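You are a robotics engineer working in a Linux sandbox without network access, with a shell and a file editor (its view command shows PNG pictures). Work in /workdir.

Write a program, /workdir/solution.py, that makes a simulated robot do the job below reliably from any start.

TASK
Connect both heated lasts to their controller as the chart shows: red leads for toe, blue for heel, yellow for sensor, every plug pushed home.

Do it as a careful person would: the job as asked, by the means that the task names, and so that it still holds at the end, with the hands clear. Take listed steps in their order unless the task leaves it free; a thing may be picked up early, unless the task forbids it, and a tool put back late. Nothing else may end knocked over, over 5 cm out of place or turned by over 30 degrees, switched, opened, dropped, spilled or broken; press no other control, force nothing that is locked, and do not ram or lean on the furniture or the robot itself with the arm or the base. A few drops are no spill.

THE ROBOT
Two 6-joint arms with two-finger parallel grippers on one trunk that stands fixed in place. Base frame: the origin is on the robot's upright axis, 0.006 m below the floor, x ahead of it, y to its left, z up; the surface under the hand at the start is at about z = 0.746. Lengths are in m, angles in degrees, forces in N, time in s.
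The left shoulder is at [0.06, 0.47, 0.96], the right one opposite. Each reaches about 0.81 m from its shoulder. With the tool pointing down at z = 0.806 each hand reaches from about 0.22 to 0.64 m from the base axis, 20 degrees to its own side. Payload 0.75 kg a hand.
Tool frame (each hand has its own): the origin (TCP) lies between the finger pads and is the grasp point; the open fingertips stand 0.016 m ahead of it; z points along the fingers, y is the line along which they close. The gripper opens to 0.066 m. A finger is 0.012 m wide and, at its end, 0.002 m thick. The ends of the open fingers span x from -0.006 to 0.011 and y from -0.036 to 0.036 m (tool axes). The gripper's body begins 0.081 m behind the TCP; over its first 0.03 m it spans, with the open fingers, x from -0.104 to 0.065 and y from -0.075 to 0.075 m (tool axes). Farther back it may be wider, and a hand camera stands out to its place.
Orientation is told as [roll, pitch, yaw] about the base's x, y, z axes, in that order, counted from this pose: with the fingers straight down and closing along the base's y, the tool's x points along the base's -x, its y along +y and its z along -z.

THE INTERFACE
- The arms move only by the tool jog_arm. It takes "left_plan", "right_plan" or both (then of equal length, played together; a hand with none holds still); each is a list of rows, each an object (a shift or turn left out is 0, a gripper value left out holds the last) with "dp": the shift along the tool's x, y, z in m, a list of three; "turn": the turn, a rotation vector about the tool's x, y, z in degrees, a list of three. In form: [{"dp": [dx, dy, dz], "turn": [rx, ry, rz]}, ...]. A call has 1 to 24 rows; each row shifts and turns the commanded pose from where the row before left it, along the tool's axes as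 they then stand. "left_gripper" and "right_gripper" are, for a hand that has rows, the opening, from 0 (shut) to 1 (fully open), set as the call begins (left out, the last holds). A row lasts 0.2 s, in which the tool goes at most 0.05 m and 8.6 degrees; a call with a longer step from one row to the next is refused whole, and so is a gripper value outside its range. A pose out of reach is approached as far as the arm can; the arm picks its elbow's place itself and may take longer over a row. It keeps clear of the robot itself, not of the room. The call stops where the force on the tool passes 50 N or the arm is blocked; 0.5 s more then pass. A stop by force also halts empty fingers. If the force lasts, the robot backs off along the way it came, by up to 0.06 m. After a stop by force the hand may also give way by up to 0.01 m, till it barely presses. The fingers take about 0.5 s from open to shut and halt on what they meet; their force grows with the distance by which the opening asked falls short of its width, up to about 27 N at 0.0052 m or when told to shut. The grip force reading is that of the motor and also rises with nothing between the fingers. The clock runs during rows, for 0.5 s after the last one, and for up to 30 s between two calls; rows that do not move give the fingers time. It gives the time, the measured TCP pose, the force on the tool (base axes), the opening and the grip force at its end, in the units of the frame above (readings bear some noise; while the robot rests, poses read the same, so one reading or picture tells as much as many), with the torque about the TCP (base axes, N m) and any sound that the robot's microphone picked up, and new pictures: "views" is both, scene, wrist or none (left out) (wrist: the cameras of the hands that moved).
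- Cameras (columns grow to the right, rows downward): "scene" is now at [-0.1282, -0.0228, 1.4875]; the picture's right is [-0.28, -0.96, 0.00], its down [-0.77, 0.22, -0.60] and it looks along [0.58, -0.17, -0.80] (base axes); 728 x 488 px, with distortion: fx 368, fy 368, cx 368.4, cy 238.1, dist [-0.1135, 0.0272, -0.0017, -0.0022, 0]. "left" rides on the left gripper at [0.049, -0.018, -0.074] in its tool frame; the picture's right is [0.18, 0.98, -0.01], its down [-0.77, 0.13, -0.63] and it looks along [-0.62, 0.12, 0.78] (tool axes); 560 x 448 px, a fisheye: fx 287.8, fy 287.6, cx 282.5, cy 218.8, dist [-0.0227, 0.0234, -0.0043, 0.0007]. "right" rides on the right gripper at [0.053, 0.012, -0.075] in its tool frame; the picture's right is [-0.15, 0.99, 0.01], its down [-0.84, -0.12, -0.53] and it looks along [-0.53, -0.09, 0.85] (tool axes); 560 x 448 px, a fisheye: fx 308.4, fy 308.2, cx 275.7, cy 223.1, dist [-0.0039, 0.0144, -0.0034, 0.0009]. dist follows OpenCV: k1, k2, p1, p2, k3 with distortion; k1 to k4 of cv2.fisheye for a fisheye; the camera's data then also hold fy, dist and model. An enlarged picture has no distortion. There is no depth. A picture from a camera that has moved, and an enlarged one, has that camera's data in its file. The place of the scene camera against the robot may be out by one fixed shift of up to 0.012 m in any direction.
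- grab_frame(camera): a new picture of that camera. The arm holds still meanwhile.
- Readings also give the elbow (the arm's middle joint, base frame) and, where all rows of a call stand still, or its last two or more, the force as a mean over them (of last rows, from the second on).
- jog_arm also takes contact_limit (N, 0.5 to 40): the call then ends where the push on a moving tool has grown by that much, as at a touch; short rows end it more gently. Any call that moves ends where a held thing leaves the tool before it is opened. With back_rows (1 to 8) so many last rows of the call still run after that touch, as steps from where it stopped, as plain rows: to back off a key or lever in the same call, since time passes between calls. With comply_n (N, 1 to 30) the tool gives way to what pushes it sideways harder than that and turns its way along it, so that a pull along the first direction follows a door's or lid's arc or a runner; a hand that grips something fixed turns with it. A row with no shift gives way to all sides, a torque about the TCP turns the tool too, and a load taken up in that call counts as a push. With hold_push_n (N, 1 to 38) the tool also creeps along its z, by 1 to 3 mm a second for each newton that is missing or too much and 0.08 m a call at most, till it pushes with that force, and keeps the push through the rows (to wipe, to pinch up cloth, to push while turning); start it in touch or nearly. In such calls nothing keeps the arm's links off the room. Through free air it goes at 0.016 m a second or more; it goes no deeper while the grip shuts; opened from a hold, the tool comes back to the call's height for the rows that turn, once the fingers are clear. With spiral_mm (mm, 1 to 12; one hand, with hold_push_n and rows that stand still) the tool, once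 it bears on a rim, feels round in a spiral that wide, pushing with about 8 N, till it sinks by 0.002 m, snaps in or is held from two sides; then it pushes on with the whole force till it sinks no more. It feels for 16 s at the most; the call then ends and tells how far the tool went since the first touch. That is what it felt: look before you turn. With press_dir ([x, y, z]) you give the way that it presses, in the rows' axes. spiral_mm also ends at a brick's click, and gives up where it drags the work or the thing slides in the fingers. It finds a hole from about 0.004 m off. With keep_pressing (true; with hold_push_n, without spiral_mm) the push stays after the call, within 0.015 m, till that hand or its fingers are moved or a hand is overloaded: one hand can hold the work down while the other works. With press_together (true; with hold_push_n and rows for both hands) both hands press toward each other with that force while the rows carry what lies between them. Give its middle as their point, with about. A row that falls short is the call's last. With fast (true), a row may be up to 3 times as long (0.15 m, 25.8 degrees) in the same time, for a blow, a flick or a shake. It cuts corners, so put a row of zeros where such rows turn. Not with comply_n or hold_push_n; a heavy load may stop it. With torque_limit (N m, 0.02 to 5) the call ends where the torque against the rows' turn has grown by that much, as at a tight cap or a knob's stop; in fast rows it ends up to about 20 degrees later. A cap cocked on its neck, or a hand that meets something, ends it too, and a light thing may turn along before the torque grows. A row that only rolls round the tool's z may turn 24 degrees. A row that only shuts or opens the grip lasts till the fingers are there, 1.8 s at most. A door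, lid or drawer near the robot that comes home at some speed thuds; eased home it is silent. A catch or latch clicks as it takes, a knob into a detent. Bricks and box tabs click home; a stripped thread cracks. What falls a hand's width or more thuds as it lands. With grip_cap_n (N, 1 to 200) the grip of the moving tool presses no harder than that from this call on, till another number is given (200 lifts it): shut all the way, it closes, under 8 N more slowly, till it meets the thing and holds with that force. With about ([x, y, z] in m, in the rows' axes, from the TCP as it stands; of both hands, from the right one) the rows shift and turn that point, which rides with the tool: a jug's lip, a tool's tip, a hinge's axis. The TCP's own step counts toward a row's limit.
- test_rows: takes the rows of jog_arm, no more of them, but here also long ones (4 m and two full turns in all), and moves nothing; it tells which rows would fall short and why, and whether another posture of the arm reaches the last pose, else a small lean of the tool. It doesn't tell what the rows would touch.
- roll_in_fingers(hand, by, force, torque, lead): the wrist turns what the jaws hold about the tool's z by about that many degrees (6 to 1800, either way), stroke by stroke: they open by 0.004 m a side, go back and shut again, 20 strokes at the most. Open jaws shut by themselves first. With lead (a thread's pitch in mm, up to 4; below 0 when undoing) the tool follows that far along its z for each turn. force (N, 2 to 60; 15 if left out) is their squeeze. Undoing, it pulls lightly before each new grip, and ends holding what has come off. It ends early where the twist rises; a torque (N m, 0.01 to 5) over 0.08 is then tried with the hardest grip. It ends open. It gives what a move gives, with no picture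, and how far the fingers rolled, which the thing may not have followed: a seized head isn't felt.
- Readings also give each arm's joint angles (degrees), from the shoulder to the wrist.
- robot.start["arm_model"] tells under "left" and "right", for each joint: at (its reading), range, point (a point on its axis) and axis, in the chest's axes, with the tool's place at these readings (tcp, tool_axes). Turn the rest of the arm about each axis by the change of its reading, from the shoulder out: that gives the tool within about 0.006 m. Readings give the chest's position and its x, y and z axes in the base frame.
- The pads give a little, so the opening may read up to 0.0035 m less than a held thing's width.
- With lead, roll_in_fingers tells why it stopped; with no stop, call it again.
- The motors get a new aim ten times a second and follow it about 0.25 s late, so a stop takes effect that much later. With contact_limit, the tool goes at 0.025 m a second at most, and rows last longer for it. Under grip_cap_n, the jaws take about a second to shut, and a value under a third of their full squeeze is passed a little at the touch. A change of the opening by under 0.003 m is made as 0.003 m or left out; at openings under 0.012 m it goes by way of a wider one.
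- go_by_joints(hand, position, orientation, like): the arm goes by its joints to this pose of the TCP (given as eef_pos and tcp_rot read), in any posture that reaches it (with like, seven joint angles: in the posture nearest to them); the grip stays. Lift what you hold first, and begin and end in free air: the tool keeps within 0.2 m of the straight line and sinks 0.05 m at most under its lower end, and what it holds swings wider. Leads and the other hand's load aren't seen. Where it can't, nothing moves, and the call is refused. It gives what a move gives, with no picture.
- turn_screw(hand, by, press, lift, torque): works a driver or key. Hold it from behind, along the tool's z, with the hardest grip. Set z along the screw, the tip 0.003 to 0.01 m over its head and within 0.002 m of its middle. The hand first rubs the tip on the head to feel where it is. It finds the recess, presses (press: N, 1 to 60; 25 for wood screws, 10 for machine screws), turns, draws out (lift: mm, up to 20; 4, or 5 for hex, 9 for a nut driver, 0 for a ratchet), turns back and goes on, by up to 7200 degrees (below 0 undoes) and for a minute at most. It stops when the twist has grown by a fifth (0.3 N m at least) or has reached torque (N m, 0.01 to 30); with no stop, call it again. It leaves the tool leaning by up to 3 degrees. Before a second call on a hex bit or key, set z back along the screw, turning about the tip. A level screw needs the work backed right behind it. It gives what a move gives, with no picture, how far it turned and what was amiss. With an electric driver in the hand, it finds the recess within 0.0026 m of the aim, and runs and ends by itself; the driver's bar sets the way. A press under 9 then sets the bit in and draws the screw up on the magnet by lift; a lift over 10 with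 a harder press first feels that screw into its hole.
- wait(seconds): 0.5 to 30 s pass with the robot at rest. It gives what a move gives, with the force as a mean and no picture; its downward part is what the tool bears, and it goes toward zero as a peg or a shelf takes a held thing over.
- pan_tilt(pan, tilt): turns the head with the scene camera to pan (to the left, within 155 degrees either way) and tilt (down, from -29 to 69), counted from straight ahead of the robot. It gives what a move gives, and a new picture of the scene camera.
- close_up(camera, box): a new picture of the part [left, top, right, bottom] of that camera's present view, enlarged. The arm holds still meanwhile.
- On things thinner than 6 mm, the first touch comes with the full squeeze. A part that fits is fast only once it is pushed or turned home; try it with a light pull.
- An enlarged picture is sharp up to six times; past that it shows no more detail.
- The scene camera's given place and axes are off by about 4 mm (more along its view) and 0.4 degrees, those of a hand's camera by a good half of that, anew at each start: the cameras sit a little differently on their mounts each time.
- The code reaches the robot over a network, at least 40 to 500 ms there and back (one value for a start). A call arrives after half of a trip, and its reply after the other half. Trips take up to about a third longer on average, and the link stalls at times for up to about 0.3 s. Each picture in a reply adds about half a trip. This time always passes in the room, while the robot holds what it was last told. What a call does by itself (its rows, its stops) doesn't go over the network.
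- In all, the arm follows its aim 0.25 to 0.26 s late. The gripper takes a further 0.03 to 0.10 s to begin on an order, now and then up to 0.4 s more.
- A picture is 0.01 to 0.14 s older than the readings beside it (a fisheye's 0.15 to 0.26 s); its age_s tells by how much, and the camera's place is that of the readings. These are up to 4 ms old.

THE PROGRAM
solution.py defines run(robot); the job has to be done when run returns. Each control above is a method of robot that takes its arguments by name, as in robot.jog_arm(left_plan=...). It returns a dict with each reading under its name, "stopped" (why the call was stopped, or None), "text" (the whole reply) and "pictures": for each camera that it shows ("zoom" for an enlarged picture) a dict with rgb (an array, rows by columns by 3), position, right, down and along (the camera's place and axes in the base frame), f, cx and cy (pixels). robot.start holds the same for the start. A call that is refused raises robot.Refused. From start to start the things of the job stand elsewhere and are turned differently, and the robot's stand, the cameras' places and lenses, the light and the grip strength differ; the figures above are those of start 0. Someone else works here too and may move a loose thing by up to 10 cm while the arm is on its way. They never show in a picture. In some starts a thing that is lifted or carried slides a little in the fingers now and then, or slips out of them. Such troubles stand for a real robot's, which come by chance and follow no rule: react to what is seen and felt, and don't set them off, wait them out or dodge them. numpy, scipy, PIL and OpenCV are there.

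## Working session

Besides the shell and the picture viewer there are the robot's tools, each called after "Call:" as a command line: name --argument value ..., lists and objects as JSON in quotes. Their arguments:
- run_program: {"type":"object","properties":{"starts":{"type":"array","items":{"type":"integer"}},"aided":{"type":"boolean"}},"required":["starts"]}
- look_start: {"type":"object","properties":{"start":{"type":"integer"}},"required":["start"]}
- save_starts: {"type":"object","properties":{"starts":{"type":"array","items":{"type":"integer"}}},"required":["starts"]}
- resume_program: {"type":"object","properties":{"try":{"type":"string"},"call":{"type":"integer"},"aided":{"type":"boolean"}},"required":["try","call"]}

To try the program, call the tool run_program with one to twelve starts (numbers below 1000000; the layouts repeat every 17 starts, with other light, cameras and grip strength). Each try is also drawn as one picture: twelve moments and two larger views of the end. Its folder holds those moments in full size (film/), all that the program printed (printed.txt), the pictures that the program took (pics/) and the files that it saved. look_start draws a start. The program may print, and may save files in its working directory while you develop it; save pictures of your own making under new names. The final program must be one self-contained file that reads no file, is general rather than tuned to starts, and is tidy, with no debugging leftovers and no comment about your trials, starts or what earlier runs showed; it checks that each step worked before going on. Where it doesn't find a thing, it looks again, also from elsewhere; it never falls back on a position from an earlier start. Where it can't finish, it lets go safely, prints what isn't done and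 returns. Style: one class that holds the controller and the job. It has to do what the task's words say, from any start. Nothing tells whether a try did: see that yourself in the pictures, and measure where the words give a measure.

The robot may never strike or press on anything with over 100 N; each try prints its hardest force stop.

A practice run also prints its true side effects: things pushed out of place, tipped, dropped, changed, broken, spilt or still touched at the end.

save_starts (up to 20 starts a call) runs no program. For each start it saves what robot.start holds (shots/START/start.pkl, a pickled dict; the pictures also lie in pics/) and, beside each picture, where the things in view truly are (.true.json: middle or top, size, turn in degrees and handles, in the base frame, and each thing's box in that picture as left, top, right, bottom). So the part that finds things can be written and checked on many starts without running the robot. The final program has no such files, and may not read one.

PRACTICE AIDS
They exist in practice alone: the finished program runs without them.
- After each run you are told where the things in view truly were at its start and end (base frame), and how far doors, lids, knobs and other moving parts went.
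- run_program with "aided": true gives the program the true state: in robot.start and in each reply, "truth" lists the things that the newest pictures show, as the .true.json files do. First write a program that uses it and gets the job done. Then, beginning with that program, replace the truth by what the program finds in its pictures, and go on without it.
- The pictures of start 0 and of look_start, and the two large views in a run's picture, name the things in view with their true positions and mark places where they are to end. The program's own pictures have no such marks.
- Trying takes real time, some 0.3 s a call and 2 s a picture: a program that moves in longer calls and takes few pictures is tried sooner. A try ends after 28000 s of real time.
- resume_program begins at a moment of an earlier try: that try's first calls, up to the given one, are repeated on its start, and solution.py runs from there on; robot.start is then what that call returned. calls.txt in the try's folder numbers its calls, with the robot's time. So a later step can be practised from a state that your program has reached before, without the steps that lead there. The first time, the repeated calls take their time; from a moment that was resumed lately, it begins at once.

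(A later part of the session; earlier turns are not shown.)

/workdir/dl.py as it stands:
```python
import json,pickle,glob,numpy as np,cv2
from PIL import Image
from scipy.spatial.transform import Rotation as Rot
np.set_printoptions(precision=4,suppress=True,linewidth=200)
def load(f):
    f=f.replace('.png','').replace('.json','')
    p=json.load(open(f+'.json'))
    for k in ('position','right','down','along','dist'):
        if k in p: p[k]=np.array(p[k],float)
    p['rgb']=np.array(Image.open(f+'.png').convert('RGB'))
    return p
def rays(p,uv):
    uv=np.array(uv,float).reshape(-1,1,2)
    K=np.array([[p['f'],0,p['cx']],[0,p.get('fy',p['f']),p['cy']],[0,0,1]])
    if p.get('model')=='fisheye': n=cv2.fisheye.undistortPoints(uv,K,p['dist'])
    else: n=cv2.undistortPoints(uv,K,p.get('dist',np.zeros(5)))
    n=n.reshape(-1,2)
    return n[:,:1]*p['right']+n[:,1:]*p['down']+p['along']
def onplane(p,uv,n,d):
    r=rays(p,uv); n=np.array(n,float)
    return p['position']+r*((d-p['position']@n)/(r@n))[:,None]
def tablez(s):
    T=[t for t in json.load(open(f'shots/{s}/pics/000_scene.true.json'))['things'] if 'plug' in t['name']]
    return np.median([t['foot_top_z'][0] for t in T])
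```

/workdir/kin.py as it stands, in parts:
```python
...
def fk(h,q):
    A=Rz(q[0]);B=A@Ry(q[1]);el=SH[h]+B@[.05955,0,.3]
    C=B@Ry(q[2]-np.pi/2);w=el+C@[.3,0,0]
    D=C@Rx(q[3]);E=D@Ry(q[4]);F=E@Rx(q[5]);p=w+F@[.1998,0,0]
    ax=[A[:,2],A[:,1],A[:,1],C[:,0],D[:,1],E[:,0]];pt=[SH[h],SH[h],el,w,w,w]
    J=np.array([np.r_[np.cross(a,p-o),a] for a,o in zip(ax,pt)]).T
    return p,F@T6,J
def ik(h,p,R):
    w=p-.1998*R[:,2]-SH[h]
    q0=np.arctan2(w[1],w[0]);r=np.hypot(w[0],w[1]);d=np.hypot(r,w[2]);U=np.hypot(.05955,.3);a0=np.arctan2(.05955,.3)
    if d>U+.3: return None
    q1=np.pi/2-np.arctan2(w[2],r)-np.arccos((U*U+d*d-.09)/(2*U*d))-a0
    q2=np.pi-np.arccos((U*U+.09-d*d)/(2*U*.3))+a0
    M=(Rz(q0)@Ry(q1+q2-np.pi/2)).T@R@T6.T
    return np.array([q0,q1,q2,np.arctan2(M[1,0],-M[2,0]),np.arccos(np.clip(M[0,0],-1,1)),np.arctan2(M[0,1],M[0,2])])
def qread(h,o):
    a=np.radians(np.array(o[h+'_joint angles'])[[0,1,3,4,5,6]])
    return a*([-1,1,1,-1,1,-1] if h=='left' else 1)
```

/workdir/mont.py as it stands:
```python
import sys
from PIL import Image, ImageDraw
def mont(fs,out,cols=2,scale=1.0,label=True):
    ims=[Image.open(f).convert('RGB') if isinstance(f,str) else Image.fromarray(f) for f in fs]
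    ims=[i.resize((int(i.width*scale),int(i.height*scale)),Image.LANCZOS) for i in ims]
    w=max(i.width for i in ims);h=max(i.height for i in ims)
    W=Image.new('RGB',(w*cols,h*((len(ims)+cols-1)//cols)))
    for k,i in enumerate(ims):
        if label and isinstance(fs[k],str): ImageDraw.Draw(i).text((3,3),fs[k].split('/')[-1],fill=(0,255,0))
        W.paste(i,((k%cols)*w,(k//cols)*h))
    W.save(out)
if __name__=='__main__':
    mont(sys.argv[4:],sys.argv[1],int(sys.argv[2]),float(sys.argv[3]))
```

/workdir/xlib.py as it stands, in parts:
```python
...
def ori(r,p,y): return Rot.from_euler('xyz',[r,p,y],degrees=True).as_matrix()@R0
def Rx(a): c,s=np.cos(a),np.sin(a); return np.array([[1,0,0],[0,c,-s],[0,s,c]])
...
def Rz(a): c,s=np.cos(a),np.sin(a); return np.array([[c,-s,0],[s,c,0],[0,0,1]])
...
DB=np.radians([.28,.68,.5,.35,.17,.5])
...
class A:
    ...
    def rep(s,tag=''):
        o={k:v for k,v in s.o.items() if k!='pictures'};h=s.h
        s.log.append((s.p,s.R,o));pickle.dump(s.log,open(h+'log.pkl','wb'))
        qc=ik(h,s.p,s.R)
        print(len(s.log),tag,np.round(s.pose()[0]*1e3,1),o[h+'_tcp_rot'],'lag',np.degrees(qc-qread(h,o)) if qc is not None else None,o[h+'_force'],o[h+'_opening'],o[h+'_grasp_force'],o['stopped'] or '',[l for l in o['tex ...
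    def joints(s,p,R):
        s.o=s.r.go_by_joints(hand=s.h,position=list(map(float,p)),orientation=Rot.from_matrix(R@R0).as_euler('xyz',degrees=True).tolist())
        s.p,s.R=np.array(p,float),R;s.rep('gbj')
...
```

Call:
run_program --starts '[25]' --aided true

```text
start 25: the program ran to its end; ended at 14 s after 15 calls; force stops 1, the hardest at 57 N; side effects: none; picture: runs/005_start25/film.png
truly, at the start (base frame, m): red lead middle [0.289, 0.281, 0.736]; red plug middle [0.292, 0.452, 0.74], turned -110.0 degrees; red plug middle [0.291, 0.111, 0.74], turned -79.0 degrees; blue lead middle [0.348, 0.193, 0.738]; blue plug middle [0.357, 0.354, 0.74], turned -127.0 degrees; blue plug middle [0.433, 0.048, 0.74], turned 94.0 degrees; yellow lead middle [0.349, 0.268, 0.736]; yellow plug middle [0.398, 0.438, 0.74], turned -37.0 degrees; yellow plug middle [0.33, 0.093, 0.74], turned -105.0 degrees; red lead middle [0.308, -0.179, 0.736]; red plug middle [0.255, -0.034, 0.74], turned -11.0 degrees; red plug middle [0.253, -0.326, 0.74], turned -169.0 degrees; blue lead middle [0.438, -0.223, 0.736]; blue plug middle [0.427, -0.05, 0.74], turned -70.0 degrees; blue plug middle [0.46, -0.398, 0.74], turned -165.0 degrees; yellow lead middle [0.38, -0.281, 0.736]
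truly, at the end (base frame, m): red lead middle [0.289, 0.281, 0.736]; red plug middle [0.292, 0.452, 0.74], turned -110.0 degrees; red plug middle [0.291, 0.111, 0.74], turned -79.0 degrees; blue lead middle [0.355, 0.188, 0.737]; blue plug middle [0.357, 0.352, 0.74], turned -123.0 degrees; blue plug middle [0.438, 0.041, 0.74], turned 115.0 degrees; yellow lead middle [0.35, 0.267, 0.736]; yellow plug middle [0.398, 0.438, 0.74], turned -70.0 degrees; yellow plug middle [0.329, 0.092, 0.74], turned -107.0 degrees; red lead middle [0.308, -0.179, 0.736]; red plug middle [0.255, -0.034, 0.74], turned -11.0 degrees; red plug middle [0.253, -0.326, 0.74], turned -169.0 degrees; blue lead middle [0.438, -0.223, 0.736]; blue plug middle [0.427, -0.05, 0.74], turned -70.0 degrees; blue plug middle [0.46, -0.398, 0.74], turned -165.0 degrees; yellow lead middle [0.38, -0.281, 0.736]
 0.17] [0.8, -1.9, 3.0] 0.04 0.0  []
    err [ -4.47   6.13 -12.14]
3  [415.3  62.1 749.6] [0.9, -33.6, -38.8] lag [ 0.51  0.17 -1.57  0.1  -0.09 -0.09] [-12.5, 12.8, 15.5] 0.04 0.0  []
    err [ -6.77   5.74 -10.06]
4  [423.4  55.3 749.5] [0.7, -34.0, -38.1] lag [ 0.45  0.1  -1.01 -0.7   0.04  0.56] [-6.5, 6.3, 7.1] 0.04 0.0  []
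    err [-4.59  3.47 -8.51]
5  [426.1  54.4 750.7] [0.0, -34.2, -37.2] lag [ 0.25 -0.94 -0.59  2.37 -0.44 -2.34] [-4.8, 4.9, 1.2] 0.04 0.1  []
    err [-1.89  2.57 -4.31]
6  [426.9  53.5 749.6] [0.1, -34.6, -37.3] lag [-0.14  0.54 -0.67  0.48 -0.37 -0.57] [-9.5, 12.0, 17.9] 0.0403 0.3  []
    err [-1.09  1.67 -2.41]
7  [427.1  53.4 749.6] [0.2, -34.7, -37.4] lag [ 0.12  0.96 -0.75  1.03 -0.59 -1.15] [-13.2, 17.0, 24.7] 0.04 0.5  []
    err [-0.89  1.57  0.59]
8  [427.4  53.2 749.6] [0.2, -34.9, -37.1] lag [ 0.21  1.29 -0.84  1.53 -0.81 -1.36] [-17.5, 20.0, 30.0] 0.0403 0.4  []
    err [-0.59  1.37  3.59]
9  [428.1  53.  750. ] [0.3, -35.1, -37.1] lag [ 0.35  1.72 -0.94  1.17 -0.91 -1.03] [-18.4, 18.0, 31.4] 0.0403 1.0  []
    err [0.11 1.17 6.99]
10  [432.7  55.2 749.8] [0.4, -35.3, -36.8] lag [-0.05  1.52 -0.64  0.87 -1.01 -1.03] [1.7, -1.3, -3.4] 0.0286 0.0 stopped in row 1 (left hand): the force on the tool passed its limit at 57 N (the readings are from after the stop); the commanded pose is now the measured one ['stops so far: 1, the hardest at 57 N', 'stopped in row 1 (left hand): the force on the tool passed its limit at 57 N (the readings are from after the stop); the commanded pose is now the measured one']
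11  [418.7  65.8 789. ] [1.0, -34.8, -37.4] lag [-0.19  0.53 -0.16 -0.68 -1.32  0.78] [5.4, -8.0, -7.2] 0.0289 0.1  ['stops so far: 1, the hardest at 57 N']
    err [-0.2   4.66  6.63]
12  [460.8  80.1 791.8] [0.8, -35.5, 0.0] lag [-0.33  2.   -1.32  0.17 -0.87 -0.73] [-5.1, 9.3, 3.3] 0.0289 0.1  ['stops so far: 1, the hardest at 57 N']
    err [0.8 5.1 8.8]
[{'name': 'blue plug', 'centre': [0.357, 0.352, 0.74], 'size': [0.015, 0.015, 0.047], 'yaw': -123.0, 'tilt': 89, 'foot_top_z': [0.732, 0.748]}, {'name': 'blue plug', 'centre': [0.438, 0.041, 0.74], 'size': [0.015, 0.015, 0.047], 'yaw': 115.0, 'tilt': 90, 'foot_top_z': [0.733, 0.748]}, {'name': 'blue plug', 'centre': [0.427, -0.05, 0.74], 'size': [0.015, 0.015, 0.047], 'yaw': -70.0, 'tilt': 90, 'foot_top_z': [0.733, 0.748]}, {'name': 'blue plug', 'centre': [0.46, -0.398, 0.74], 'size': [0.015, 0.015, 0.047], 'yaw': -165.0, 'tilt': 90, 'foot_top_z': [0.733, 0.748]}]
```

```bash
cd /workdir; head -6 runs/005_start25/printed.txt; P=runs/005_start25/pics; python mont.py v/a.png 3 0.9 $(ls $P/*.png | grep -v 000_ | grep -v scene | head -6)
```

```text
<class 'list'>
[0.43 0.05 0.74] -37.40535663140852
1 gbj [416.   65.5 827.4] [0.5, -34.4, -37.3] lag [-0.25 -0.36 -0.19 -0.46 -0.2   0.4 ] [2.3, -1.3, 3.5] 0.066 0.0  []
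2  [406.2  71.2 768. ] [0.3, -33.6, -37.4] lag [-0.33 -0.23 -0.2  -0.21 -0.11  0.17] [0.8, -1.9, 3.0] 0.04 0.0  []
    err [ -4.47   6.13 -12.14]
3  [415.3  62.1 749.6] [0.9, -33.6, -38.8] lag [ 0.51  0.17 -1.57  0.1  -0.09 -0.09] [-12.5, 12.8, 15.5] 0.04 0.0  []
```

View /workdir/v/a.png

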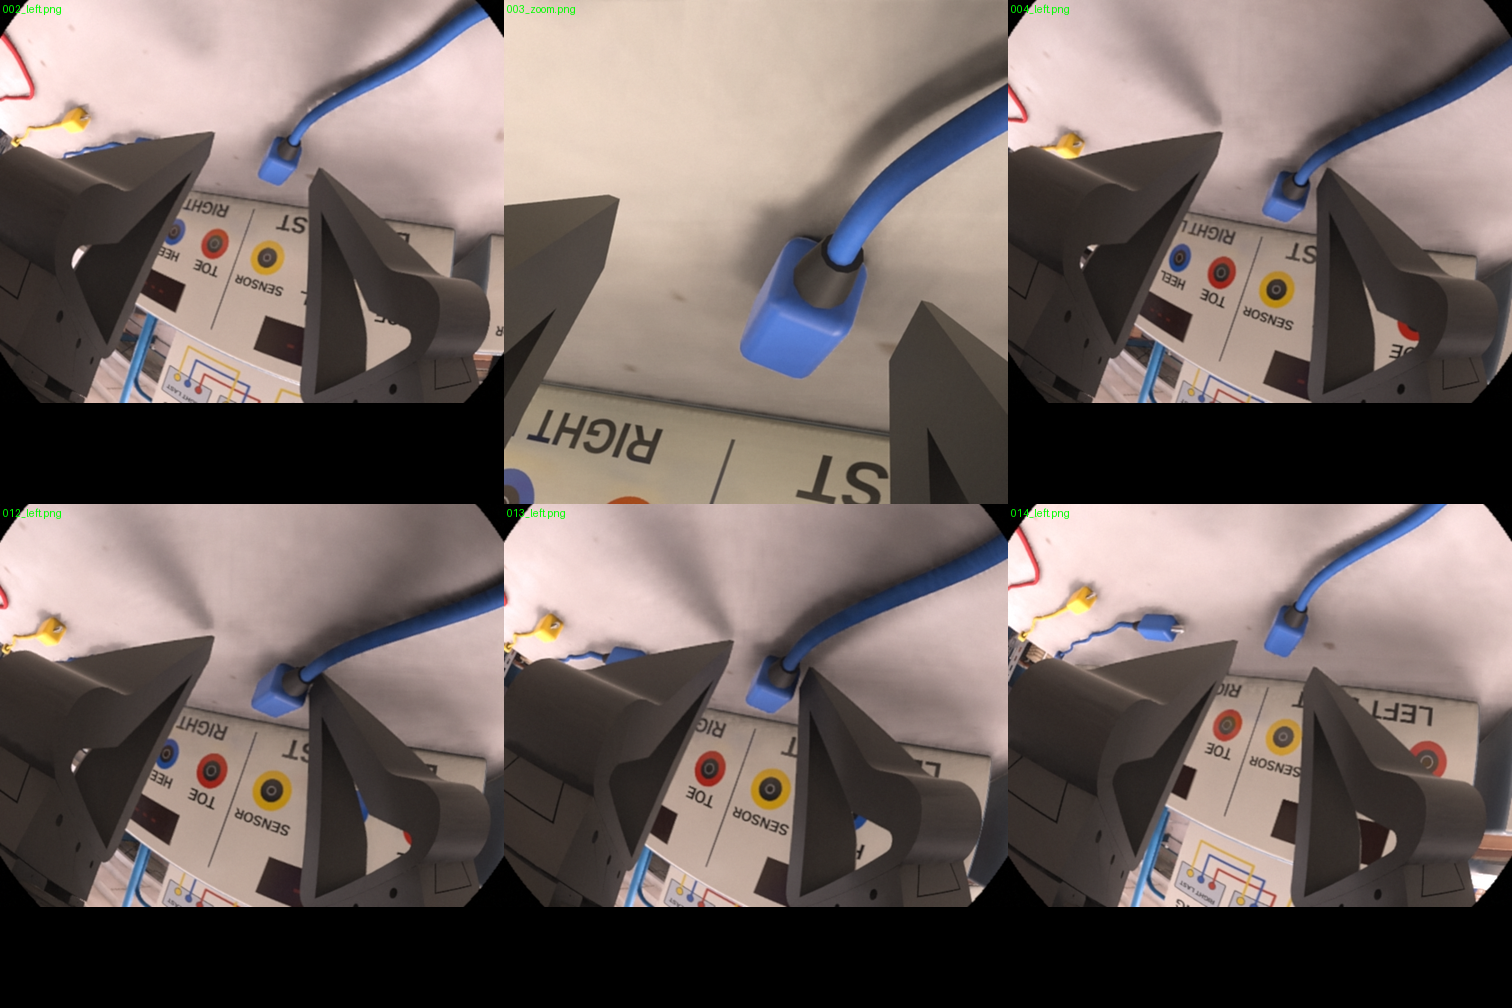

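```bash
cd /workdir; python - <<'E'
import pickle
from kin import *
np.set_printoptions(precision=2,suppress=True,linewidth=200)
for i,(p,R,o) in enumerate(pickle.load(open('runs/005_start25/leftlog.pkl','rb'))):
    h='left';qr=qread(h,o);qc=ik(h,p,R)
    pp,RR,J=fk(h,qr)
    print(i+1,o['clock'],np.degrees(qr),np.degrees(qc-qr),-J.T@np.r_[o['left_force'],o['left_wrist_torque']],o['left_wrist_torque'])
E
```

```text
1 2.4 [-51.8  30.3 100.7  29.3  17.7 -40.2] [-0.25 -0.36 -0.19 -0.46 -0.2   0.4 ] [-0.48  2.08  1.93 -0.19  0.47 -0.02] [0.11, 0.06, 0.01]
2 3.6 [-52.2  36.9 103.   48.8  11.3 -60.6] [-0.33 -0.23 -0.2  -0.21 -0.11  0.17] [ 0.3   1.86  1.59 -0.1   0.36 -0.02] [0.12, 0.01, 0.04]
3 4.6 [-52.   41.1  99.3  49.8  10.7 -60.3] [ 0.51  0.17 -1.57  0.1  -0.09 -0.09] [ 0.43  4.34 -2.74  0.19 -1.36  0.01] [0.29, 0.09, 0.13]
4 5.4 [-51.7  42.3  96.7  46.1  11.4 -56.9] [ 0.45  0.1  -1.01 -0.7   0.04  0.56] [ 0.35  2.04 -1.33  0.09 -0.6   0.01] [0.02, -0.06, 0.05]
5 6.2 [-51.5  42.4  96.2  45.   11.3 -56.3] [ 0.25 -0.94 -0.59  2.37 -0.44 -2.34] [ 0.15 -0.73 -2.26  0.16 -0.73  0.03] [-0.01, -0.04, 0.05]
6 7.1 [-51.6  42.7  96.2  48.2  11.  -59.4] [-0.14  0.54 -0.67  0.48 -0.37 -0.57] [-0.53  6.57 -0.62 -0.01 -1.06 -0.  ] [0.17, 0.0, 0.09]
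7 7.9 [-51.6  42.7  96.2  49.   11.  -60.2] [ 0.12  0.96 -0.75  1.03 -0.59 -1.15] [-0.94  8.95 -1.03  0.   -1.65  0.01] [0.31, -0.03, 0.2]
8 8.7 [-51.6  42.8  96.2  49.9  11.  -61.4] [ 0.21  1.29 -0.84  1.53 -0.81 -1.36] [-0.33 10.72 -1.48  0.09 -1.86  0.04] [0.4, 0.01, 0.27]
9 9.4 [-51.6  42.8  96.2  51.7  10.9 -63.2] [ 0.35  1.72 -0.94  1.17 -0.91 -1.03] [ 0.5  11.46 -0.9   0.14 -1.79  0.1 ] [0.76, 0.02, 0.54]
10 10.4 [-51.2  43.   95.9  52.   11.  -63.2] [-0.05  1.52 -0.64  0.87 -1.01 -1.03] [-0.16 -1.37 -0.15 -0.02  0.09 -0.03] [-0.08, -0.04, -0.06]
11 11.4 [-51.8  35.5 100.8  42.8  13.6 -53.9] [-0.19  0.53 -0.16 -0.68 -1.32  0.78] [ 0.71 -2.12  1.5  -0.01  1.06  0.04] [-0.13, -0.02, -0.02]
12 13.4 [-54.1  43.   84.9  47.2  40.5 -88. ] [-0.33  2.   -1.32  0.17 -0.87 -0.73] [-1.65  0.07 -2.63  0.19 -1.83 -0.06] [-0.01, -0.03, -0.08]
```

```bash
cd /workdir; cat > an3.py <<'E'
from dl import *
p=load('runs/002_start0/pics/012_zoom')
def proj(p,X):
    d=X-p['position'];z=d@p['along'];return np.stack([p['cx']+p['f']*(d@p['right'])/z,p['cy']+p['f']*(d@p['down'])/z],-1)
out=[]
for a,b in (((63,388),(187,390)),((113,151),(236,165))):
    A,B=onplane(p,[a,b],[0,0,1],0.7535);u=(B-A)/np.linalg.norm(B-A);w=A-p['position'];v=np.cross(w,u);v/=np.linalg.norm(v)
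    gx,gy=np.meshgrid(np.arange(-10,60,.05),np.arange(-14,14,.05))
    uv=proj(p,A+(gx[...,None]*u+gy[...,None]*v)/1e3).astype(np.float32)
    im=cv2.remap(p['rgb'],uv[...,0],uv[...,1],cv2.INTER_CUBIC)
    for k in range(0,1400,20): im[:(20 if k%100==0 else 8),k]=0
    for k in range(0,560,20): im[k,:(20 if (k-280)%100==0 else 8)]=0
    out.append(im[40:-40] if out else im[:-40])
Image.fromarray(np.vstack(out)).save('v/a.png')
E
python an3.py
```

```text
(no output)
```

View /workdir/v/a.png

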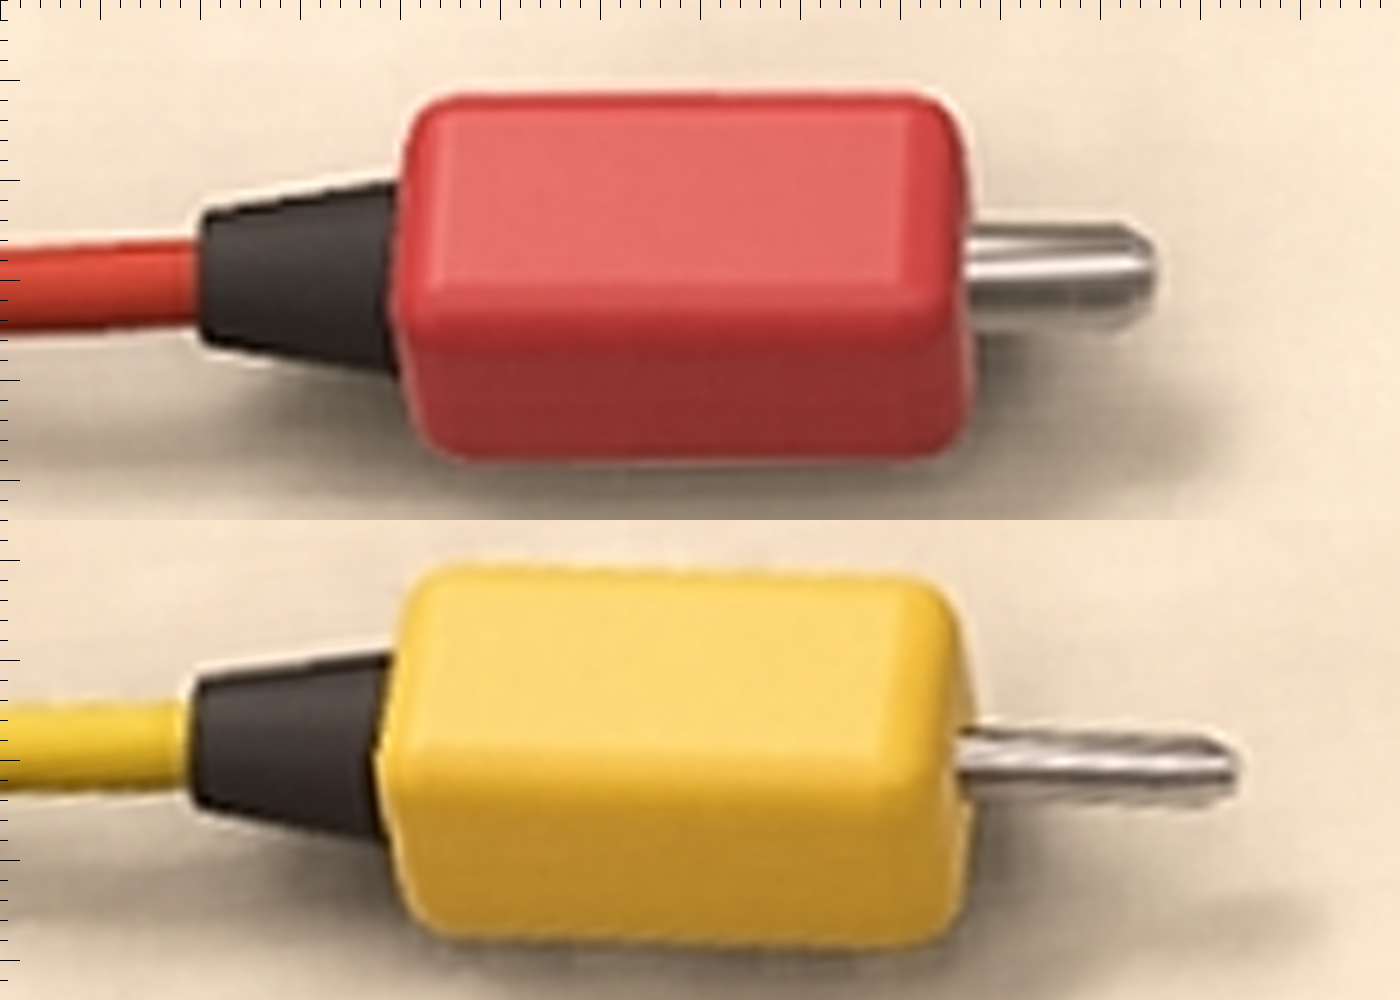

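```bash
cd /workdir
cat > vis.py <<'E'
import cv2
import numpy as np
from scipy import ndimage
from scipy.spatial.transform import Rotation

COLOURS = ("red", "blue", "yellow")

# Nominal sizes of the equipment (m); all are multiplied by one measured scale.
PITCH = 0.046
SOCKET_HEIGHT = 0.040
RING_OUTER, RING_INNER = 0.0121, 0.0068
UNIT_SPACING = 0.29
BODY = np.array([0.0135, 0.007, 0.007])
BODY_ROUND = 0.0025
BOOT_LENGTH, BOOT_WIDE, BOOT_NARROW = 0.009, 0.0046, 0.00325
PIN = {"red": 0.0093, "blue": 0.0093, "yellow": 0.0135}


# ---------------------------------------------------------------- geometry

def unit(v):
    v = np.asarray(v, float)
    return v / np.maximum(np.linalg.norm(v, axis=-1, keepdims=True), 1e-12)


def turn(axis, angle):
    """Rotation matrix about a coordinate axis (0, 1, 2); the angle is in radians."""
    c, s = np.cos(angle), np.sin(angle)
    i, j = (axis + 1) % 3, (axis + 2) % 3
    m = np.eye(3)
    m[i, i], m[i, j], m[j, i], m[j, j] = c, -s, s, c
    return m


def pose(position=(0, 0, 0), axes=None):
    m = np.eye(4)
    m[:3, 3] = position
    if axes is not None:
        m[:3, :3] = axes
    return m


def inverse(m):
    return pose(-m[:3, :3].T @ m[:3, 3], m[:3, :3].T)


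def apply(m, points):
    return np.asarray(points, float) @ m[:3, :3].T + m[:3, 3]


def twist(x):
    """The pose of a shift and a rotation vector."""
    return pose(x[:3], cv2.Rodrigues(np.asarray(x[3:6], float))[0])


def untwist(m):
    return np.r_[m[:3, 3], Rotation.from_matrix(m[:3, :3]).as_rotvec()]


def robust_fit(residuals, x, sigma, cut, rounds=4):
    """Gauss-Newton with Tukey weights and a zero-mean prior of width sigma on x."""
    sigma = np.asarray(sigma, float)
    for _ in range(rounds):
        r = residuals(x)
        jac = np.stack([(residuals(x + d) - r) * 1e3 for d in np.diag(sigma * 1e-3)], 1)
        w = np.clip(1 - (r / cut) ** 2, 0, 1) ** 2 / (cut / 3) ** 2
        normal = jac.T @ (jac * w[:, None]) + np.eye(len(x))
        x = x - sigma * np.linalg.solve(normal, jac.T @ (w * r) + x / sigma)
    return x


# ---------------------------------------------------------------- pictures

def camera_pose(pic):
    axes = np.stack([pic["right"], pic["down"], pic["along"]], 1)
    return pose(pic["position"], Rotation.from_matrix(axes).as_matrix())


def lens(pic):
    matrix = np.array([[pic["f"], 0, pic["cx"]], [0, pic.get("fy", pic["f"]), pic["cy"]], [0, 0, 1.0]])
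    return matrix, np.asarray(pic.get("dist", np.zeros(5)), float)


def project(pic, points):
    """Pixels of points given in the camera's frame."""
    points = np.asarray(points, float)
    matrix, dist = lens(pic)
    flat = (points[..., :2] / np.maximum(points[..., 2:], 1e-3)).reshape(-1, 2)
    if pic.get("model") == "fisheye":
        pixels = cv2.fisheye.distortPoints(flat[None], matrix, dist)
    elif dist.any():
        flat = np.c_[np.clip(flat, -1.6, 1.6), np.ones(len(flat))]
        pixels = cv2.projectPoints(flat, np.zeros(3), np.zeros(3), matrix, dist)[0]
    else:
        pixels = flat * np.diag(matrix)[:2] + matrix[:2, 2]
    return pixels.reshape(points.shape[:-1] + (2,))


def rays(pic, pixels):
    """Lines of sight, in the camera's frame, through pixels."""
    undistort = cv2.fisheye.undistortPoints if pic.get("model") == "fisheye" else cv2.undistortPoints
    flat = undistort(np.array(pixels, float).reshape(-1, 1, 2), *lens(pic)).reshape(-1, 2)
    return unit(np.c_[flat, np.ones(len(flat))])


def on_plane(camera, sights, axis, level=0.0):
    """Where lines of sight meet the plane on which one coordinate equals level."""
    ways = sights @ camera[:3, :3].T
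    return camera[:3, 3] + ways * ((level - camera[axis, 3]) / ways[..., axis])[..., None]


def sample(image, pixels, outside=0.0):
    return ndimage.map_coordinates(image, [pixels[..., 1], pixels[..., 0]], order=1, cval=outside)


def layers(pic):
    """Maps of how red, blue, yellow and light each pixel is, after balancing the white."""
    if "layers" not in pic:
        rgb = cv2.GaussianBlur(pic["rgb"].astype(np.float32), (0, 0), 0.8) + 1
        some = rgb[::5, ::5].reshape(-1, 3)
        level = some.min(1)
        white = np.median(some[level >= 0.7 * np.percentile(level, 95)], 0)
        r, g, b = cv2.split(rgb / white)
        top = np.maximum(np.maximum(r, g), b)
        norm = top + 0.08
        pic["layers"] = {"red": (r - 2 * g + np.minimum(b, g)) / norm,
                         "blue": (b - r) / norm,
                         "yellow": (np.minimum(r, g) - b) / norm,
                         "light": top}
    return pic["layers"]


def falling_edges(profiles, least):
    """Per row, where the profile falls most steeply (-1 to 1, the middle preferred) and by how much."""
    count = profiles.shape[1]
    place = np.linspace(-1, 1, count)
    slope = -np.nan_to_num(ndimage.gaussian_filter1d(profiles, 1.0, order=1, axis=1, mode="nearest"))
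    best = np.clip(np.argmax(slope * (1 - 0.5 * place ** 2), 1), 3, count - 4)
    rows = np.arange(len(profiles))
    before, peak, after = (slope[rows, best + k] for k in (-1, 0, 1))
    shift = np.clip(0.5 * (after - before) / np.maximum(2 * peak - before - after, 1e-6), -1, 1)
    fall = np.nan_to_num(profiles[rows, best - 3] - profiles[rows, best + 3])
    return (best + shift) * 2 / (count - 1) - 1, (fall > least) & (peak >= np.maximum(before, after))


def circle(count):
    angles = (np.arange(count) + 0.5) * 2 * np.pi / count
    return np.stack([np.zeros(count), np.cos(angles), np.sin(angles)], 1)


# ---------------------------------------------------------------- sockets
# The panel frame has x into the units' fronts, y to the left along the row of sockets, z up.

def socket_row(scale):
    """The y of the twelve sockets in the panel frame, from left to right."""
    pitch = PITCH * scale
    last = UNIT_SPACING - 0.587 * pitch
    middles = np.array([last, 1.5 * pitch, -1.5 * pitch, -last])
    return (middles[:, None] + pitch * np.array([1, 0, -1])).ravel()


def seek_rings(pic, camera, row, scale, reach):
    """Shifts the camera along the panel to where the picture shows the rings best."""
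    cell = 0.001
    margin = reach + 0.02
    near = np.flatnonzero(np.abs(row - camera[1, 3]) < 0.1 + abs(camera[0, 3]))
    span = np.arange(-margin, margin + cell / 2, cell)
    ys, zs = np.meshgrid(span, span)
    radius = np.hypot(*np.mgrid[-18:19, -18:19]) * cell / scale
    ring = ((radius > RING_INNER + 0.0005) & (radius < RING_OUTER - 0.0005)).astype(np.float32)
    core = (radius < RING_INNER - 0.0005).astype(np.float32)
    halo = ((radius > RING_OUTER + 0.001) & (radius < RING_OUTER + 0.005)).astype(np.float32)
    kernel = ring / ring.sum() - 0.6 * core / core.sum() - 0.6 * halo / halo.sum()
    score = np.zeros_like(ys)
    for k in near:
        pixels = project(pic, apply(inverse(camera), np.stack([0 * ys, ys + row[k], zs], -1)))
        patch = np.clip(sample(layers(pic)[COLOURS[k % 3]], pixels), 0, 0.45)
        score += np.maximum(cv2.filter2D(patch, -1, kernel), 0) ** 2
    score[np.hypot(ys, zs) > reach] = 0
    best = np.argmax(score)
    return pose([0, -ys.flat[best], -zs.flat[best]]) @ camera


def fit_rings(pic, camera, row, scale, pivot, sigma, widths=(0.004, 0.003, 0.002), hidden=None):
    """Refines the camera's pose in the panel frame on the rings' edges.

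    Gives the pose and, for each ring, the share of its edges that agree with it.
    """
    spokes = circle(32)
    index = np.repeat(np.arange(len(row)), 2 * len(spokes))
    way = np.tile(np.r_[spokes, -spokes], (len(row), 1))
    radius = np.tile(np.repeat([RING_OUTER, -RING_INNER], len(spokes)), len(row)) * scale
    centre = np.outer(row[index], [0, 1, 0])
    around, back = pose(pivot), pose(-np.asarray(pivot)) @ camera
    x = np.zeros(7)
    share = np.zeros(len(row))
    for width in widths:
        now = around @ twist(x) @ back
        steps = radius[:, None] + np.linspace(-width, width, 25)
        pixels = project(pic, apply(inverse(now), centre[:, None] + way[:, None] * steps[..., None]))
        profiles = np.empty(steps.shape)
        for k, colour in enumerate(COLOURS):
            profiles[index % 3 == k] = sample(layers(pic)[colour], pixels[index % 3 == k], np.nan)
        place, found = falling_edges(profiles, 0.08)
        edges = apply(inverse(now), centre + way * (radius + place * width)[:, None])
        if hidden is not None:
            found &= sample(hidden, project(pic, edges)) < 0.5
        if found.sum() < 8:
            return camera, np.zeros(len(row))

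        def residuals(x):
            hits = on_plane(around @ twist(x) @ back, edges[found], 0)
            return np.linalg.norm(hits - centre[found], axis=1) - np.abs(radius[found] + x[6])

        x = robust_fit(residuals, x, np.r_[sigma, 0.0001], width * 1.2, 2)
        x = robust_fit(residuals, x, np.r_[sigma, 0.0001], width * 0.4, 3)
        good = np.abs(residuals(x)) < 0.0005
        share = np.bincount(index[found][good], minlength=len(row)) / (2 * len(spokes))
    return around @ twist(x) @ back, share


def ring_marks(pic):
    """The colour number and pixel of each coloured ring with a dark middle."""
    marks = []
    for k, colour in enumerate(COLOURS):
        layer = layers(pic)[colour]
        for level in (0.2, 0.3, 0.4, 0.5):
            outlines, tree = cv2.findContours((layer > level).astype(np.uint8), cv2.RETR_CCOMP, cv2.CHAIN_APPROX_NONE)
            for hole, links in zip(outlines, tree[0] if outlines else ()):
                if links[3] < 0 or len(hole) < 12:
                    continue
                inner, outer = cv2.fitEllipse(hole), cv2.fitEllipse(outlines[links[3]])
                middle = np.array(outer[0])
                if (np.linalg.norm(middle - inner[0]) < 0.08 * outer[1][1]
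                        and 1.15 < outer[1][1] / max(inner[1][1], 1) < 2.6 and outer[1][0] > 0.4 * outer[1][1]
                        and all(np.linalg.norm(middle - other) > 4 for _, other in marks)):
                    marks.append((k, middle))
    return marks


def fit_panel(eye, colours, sights, height):
    """The panel's pose and scale from lines of sight to rings, and which sockets were among them."""
    def meet(level):
        return (eye + sights * ((level - eye[2]) / sights[:, 2])[:, None])[:, :2]

    def sockets(x):
        return x[:2] + np.outer(socket_row(1 + x[4]), [-np.sin(x[3]), np.cos(x[3])])

    def pairs(x, limit):
        gaps = np.linalg.norm(meet(height + x[2])[:, None] - sockets(x), axis=2)
        return np.nonzero((gaps < limit) & (colours[:, None] == np.arange(12) % 3))

    spots, best, most = meet(height), None, 0
    for i in np.flatnonzero(colours == 0):
        for j in np.flatnonzero(colours > 0):
            step = (spots[i] - spots[j]) / colours[j]
            scale = np.linalg.norm(step) / PITCH
            if abs(scale - 1) > 0.15 or step[1] < abs(step[0]):
                continue
            for red in socket_row(scale)[::3]:
                x = np.r_[spots[i] - unit(step) * red, 0, np.arctan2(-step[0], step[1]), scale - 1]
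                for limit in (0.025, 0.012, 0.004):
                    seen, which = pairs(x, limit)
                    x = robust_fit(lambda x: (meet(height + x[2])[seen] - sockets(x)[which]).ravel(),
                                   x, [3, 3, 0.03, 1, 0.05], 1.5 * limit, 2)
                which = set(pairs(x, 0.003)[1])
                if len(which) > most:
                    best, most = (pose([x[0], x[1], height + x[2]], turn(2, x[3])), 1 + x[4], which), len(which)
            if most == 12:
                return best
    return best
E
cat > an4.py <<'E'
from dl import *
from vis import *
import time
def panel_of(fs):
    cs=[];ss=[]
    for f in fs:
        p=load(f);C=camera_pose(p)
        for k,uv in ring_marks(p): cs.append(k);ss.append(C[:3,:3]@rays(p,uv)[0])
    return fit_panel(C[:3,3],np.array(cs),np.array(ss),0.782),len(cs)
if __name__=='__main__':
  for s in range(1,13):
    for ks in ((3,4,5),(6,7)):
        t=time.time()
        (P,sc,w),n=panel_of([f'runs/003_start{s}/pics/00{k}_zoom' for k in ks])
        print(s,n,len(w),P[:3,3],'yaw %.2f sc %.3f'%(np.degrees(np.arctan2(P[1,0],P[0,0])),sc),'dz %.1f'%((P[2,3]-0.04*sc-tablez(s))*1e3),'%.2f'%(time.time()-t),end='   |   ')
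    print()
E
python an4.py
```

```text
1 12 12 [ 0.539  -0.0343  0.7897] yaw 11.19 sc 0.969 dz 6.9 0.09   |   1 13 12 [ 0.5392 -0.0341  0.7897] yaw 11.21 sc 0.969 dz 7.0 0.05   |   
2 13 12 [ 0.5407 -0.145   0.7942] yaw -11.76 sc 1.016 dz 5.6 0.08   |   2 14 12 [ 0.5411 -0.1449  0.7942] yaw -11.76 sc 1.016 dz 5.6 0.05   |   
3 10 10 [ 0.4804 -0.0523  0.7774] yaw 8.29 sc 0.980 dz -6.8 0.11   |   3 14 12 [ 0.4809 -0.0523  0.7769] yaw 8.34 sc 0.979 dz -7.3 0.06   |   
4 12 12 [ 0.5891 -0.1926  0.7724] yaw -11.37 sc 1.040 dz -0.2 0.08   |   4 13 12 [ 0.5894 -0.1925  0.7723] yaw -11.40 sc 1.040 dz -0.3 0.05   |   
5 13 12 [ 0.5593 -0.0798  0.7746] yaw 9.43 sc 0.987 dz 0.1 0.08   |   5 13 12 [ 0.5594 -0.0795  0.7748] yaw 9.42 sc 0.986 dz 0.3 0.05   |   
6 14 12 [ 0.5101 -0.0988  0.7831] yaw -10.62 sc 1.000 dz 6.0 0.08   |   6 14 12 [ 0.5102 -0.0986  0.7832] yaw -10.59 sc 1.001 dz 6.1 0.05   |   
7 9 8 [0.4438 0.0642 0.777 ] yaw 1.83 sc 0.965 dz -0.6 0.09   |   7 13 12 [0.4443 0.0643 0.7759] yaw 2.07 sc 0.964 dz -1.7 0.05   |   
8 14 12 [0.5111 0.0031 0.772 ] yaw 0.04 sc 1.036 dz -2.4 0.08   |   8 14 12 [0.5114 0.0034 0.7719] yaw 0.05 sc 1.037 dz -2.6 0.05   |   
9 12 12 [ 0.5277 -0.0528  0.787 ] yaw -4.01 sc 0.972 dz 1.1 0.08   |   9 14 12 [ 0.528  -0.0527  0.7869] yaw -3.97 sc 0.972 dz 1.1 0.05   |   
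10 13 12 [0.5335 0.0265 0.7834] yaw 6.92 sc 1.031 dz -1.8 0.09   |   10 13 12 [0.5337 0.0268 0.7835] yaw 6.91 sc 1.031 dz -1.8 0.05   |   
11 13 12 [0.4917 0.0053 0.7778] yaw 4.44 sc 1.024 dz -1.2 0.08   |   11 14 12 [0.4918 0.0054 0.7779] yaw 4.44 sc 1.024 dz -1.1 0.05   |   
12 12 12 [ 0.5402 -0.103   0.772 ] yaw -13.60 sc 1.002 dz 0.9 0.07   |   12 14 12 [ 0.5403 -0.1027  0.7721] yaw -13.61 sc 1.002 dz 1.0 0.05   |   
```

```bash
cd /workdir; cat >> xlib.py <<'E'
def smooth_rows(h,p0,Ra,q1,n,tail=1):
    q0=ik(h,p0,Ra);out=[];p,R=p0,Ra
    for i in range(1,n+1):
        t=i/n;t=t*t*(3-2*t)
        p1,R1,_=fk(h,q0+(q1-q0)*t)
        out.append(dict(dp=(R.T@(p1-p)).tolist(),turn=Rot.from_matrix(R.T@R1).as_rotvec(degrees=True).tolist()));p,R=p1,R1
    return out+[dict(dp=[0,0,0])]*tail,p,R
def qgo(s,q,n,tail=1,grip=None,quiet=False,**kw):
    rs,s.p,s.R=smooth_rows(s.h,s.p,s.R,q,n,tail)
    if grip is not None: kw[s.h+'_gripper']=grip
    s.o=s.r.jog_arm(**{s.h+'_plan':rs},**kw);s.o['n']=n
    s.rep()
A.qgo=qgo
def survey(robot,a,b):
    a.joints([0.3,0.5,1.06],ori(0,0,0));b.joints([0.3,-0.5,1.06],ori(0,0,0))
    p=robot.pan_tilt(pan=-4,tilt=50)['pictures']['scene']
    f,cx,cy=p['f'],p['cx'],p['cy'];cs=[];ss=[]
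    for u in (-0.32,0.32):
        p=robot.close_up(camera='scene',box=[int(cx+f*(u-0.36)),int(cy+f*(-0.16)),int(cx+f*(u+0.36)),int(cy+f*0.32)])['pictures']['zoom']
        C=camera_pose(p)
        for k,uv in ring_marks(p): cs.append(k);ss.append(C[:3,:3]@rays(p,uv)[0])
    P,sc,w=fit_panel(C[:3,3],np.array(cs),np.array(ss),0.782)
    pickle.dump((P,sc),open('panel.pkl','wb'))
    return P,sc
E
cat vis.py xlib.py > solution.py; cat >> solution.py <<'E'
def run(robot):
    a=A(robot,'left');b=A(robot,'right')
    P,sc=survey(robot,a,b);row=socket_row(sc)
    rng=np.random.default_rng(0)
    def T(x,y,z,r,p,yw): return apply(P,[x,y,z]),P[:3,:3]@Rz(np.radians(yw))@Rx(np.radians(r))@ori(0,-p,0)
    p,R=T(-0.085,row[4],0.045,-15,35,0)
    a.joints(p+[0,0,0.03],R)
    q0=ik('left',p,R);a.qgo(q0,5,views='wrist')
    for j in range(6):
        for d in (1,0,-1,0):
            q=q0.copy();q[j]+=d*np.radians([1.5,1.7,2,5,3,4][j]);a.qgo(q,3,views='wrist')
    for i in range(120):
        amp=np.radians([1.5,1.5,2,3,2,3])
        q=ik('left',a.p,a.R)
        if i%3==0: q=q0+rng.uniform(-1,1,6)*amp
        else:
            d=rng.normal(size=6)*np.radians(0.3)
            q=ik('left',*a.pose())+d+np.sign(d)*DB*rng.uniform(0.6,1.3)
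        a.qgo(q,int(rng.choice([1,2,4,6])),tail=int(rng.choice([0,2])))
    for k,x,z,r,pt,yw in ((4,-.09,.05,-30,35,0),(3,-.09,.05,0,35,0),(1,-.09,.05,0,35,0),(1,-.09,.05,0,15,0),(1,-.15,.05,0,35,0),(1,-.2,.08,0,35,-30),(3,-.2,.08,0,35,30),(5,-.2,.08,0,35,30),(5,-.2,.08,0,35,-30),(5,-.15,.06,0,35,0)):
        q=ik('left',*T(x,row[k],z,r,pt,yw))
        a.qgo(q,16,views='wrist')
    print('.'*1500)
E
```

```text
(no output)
```

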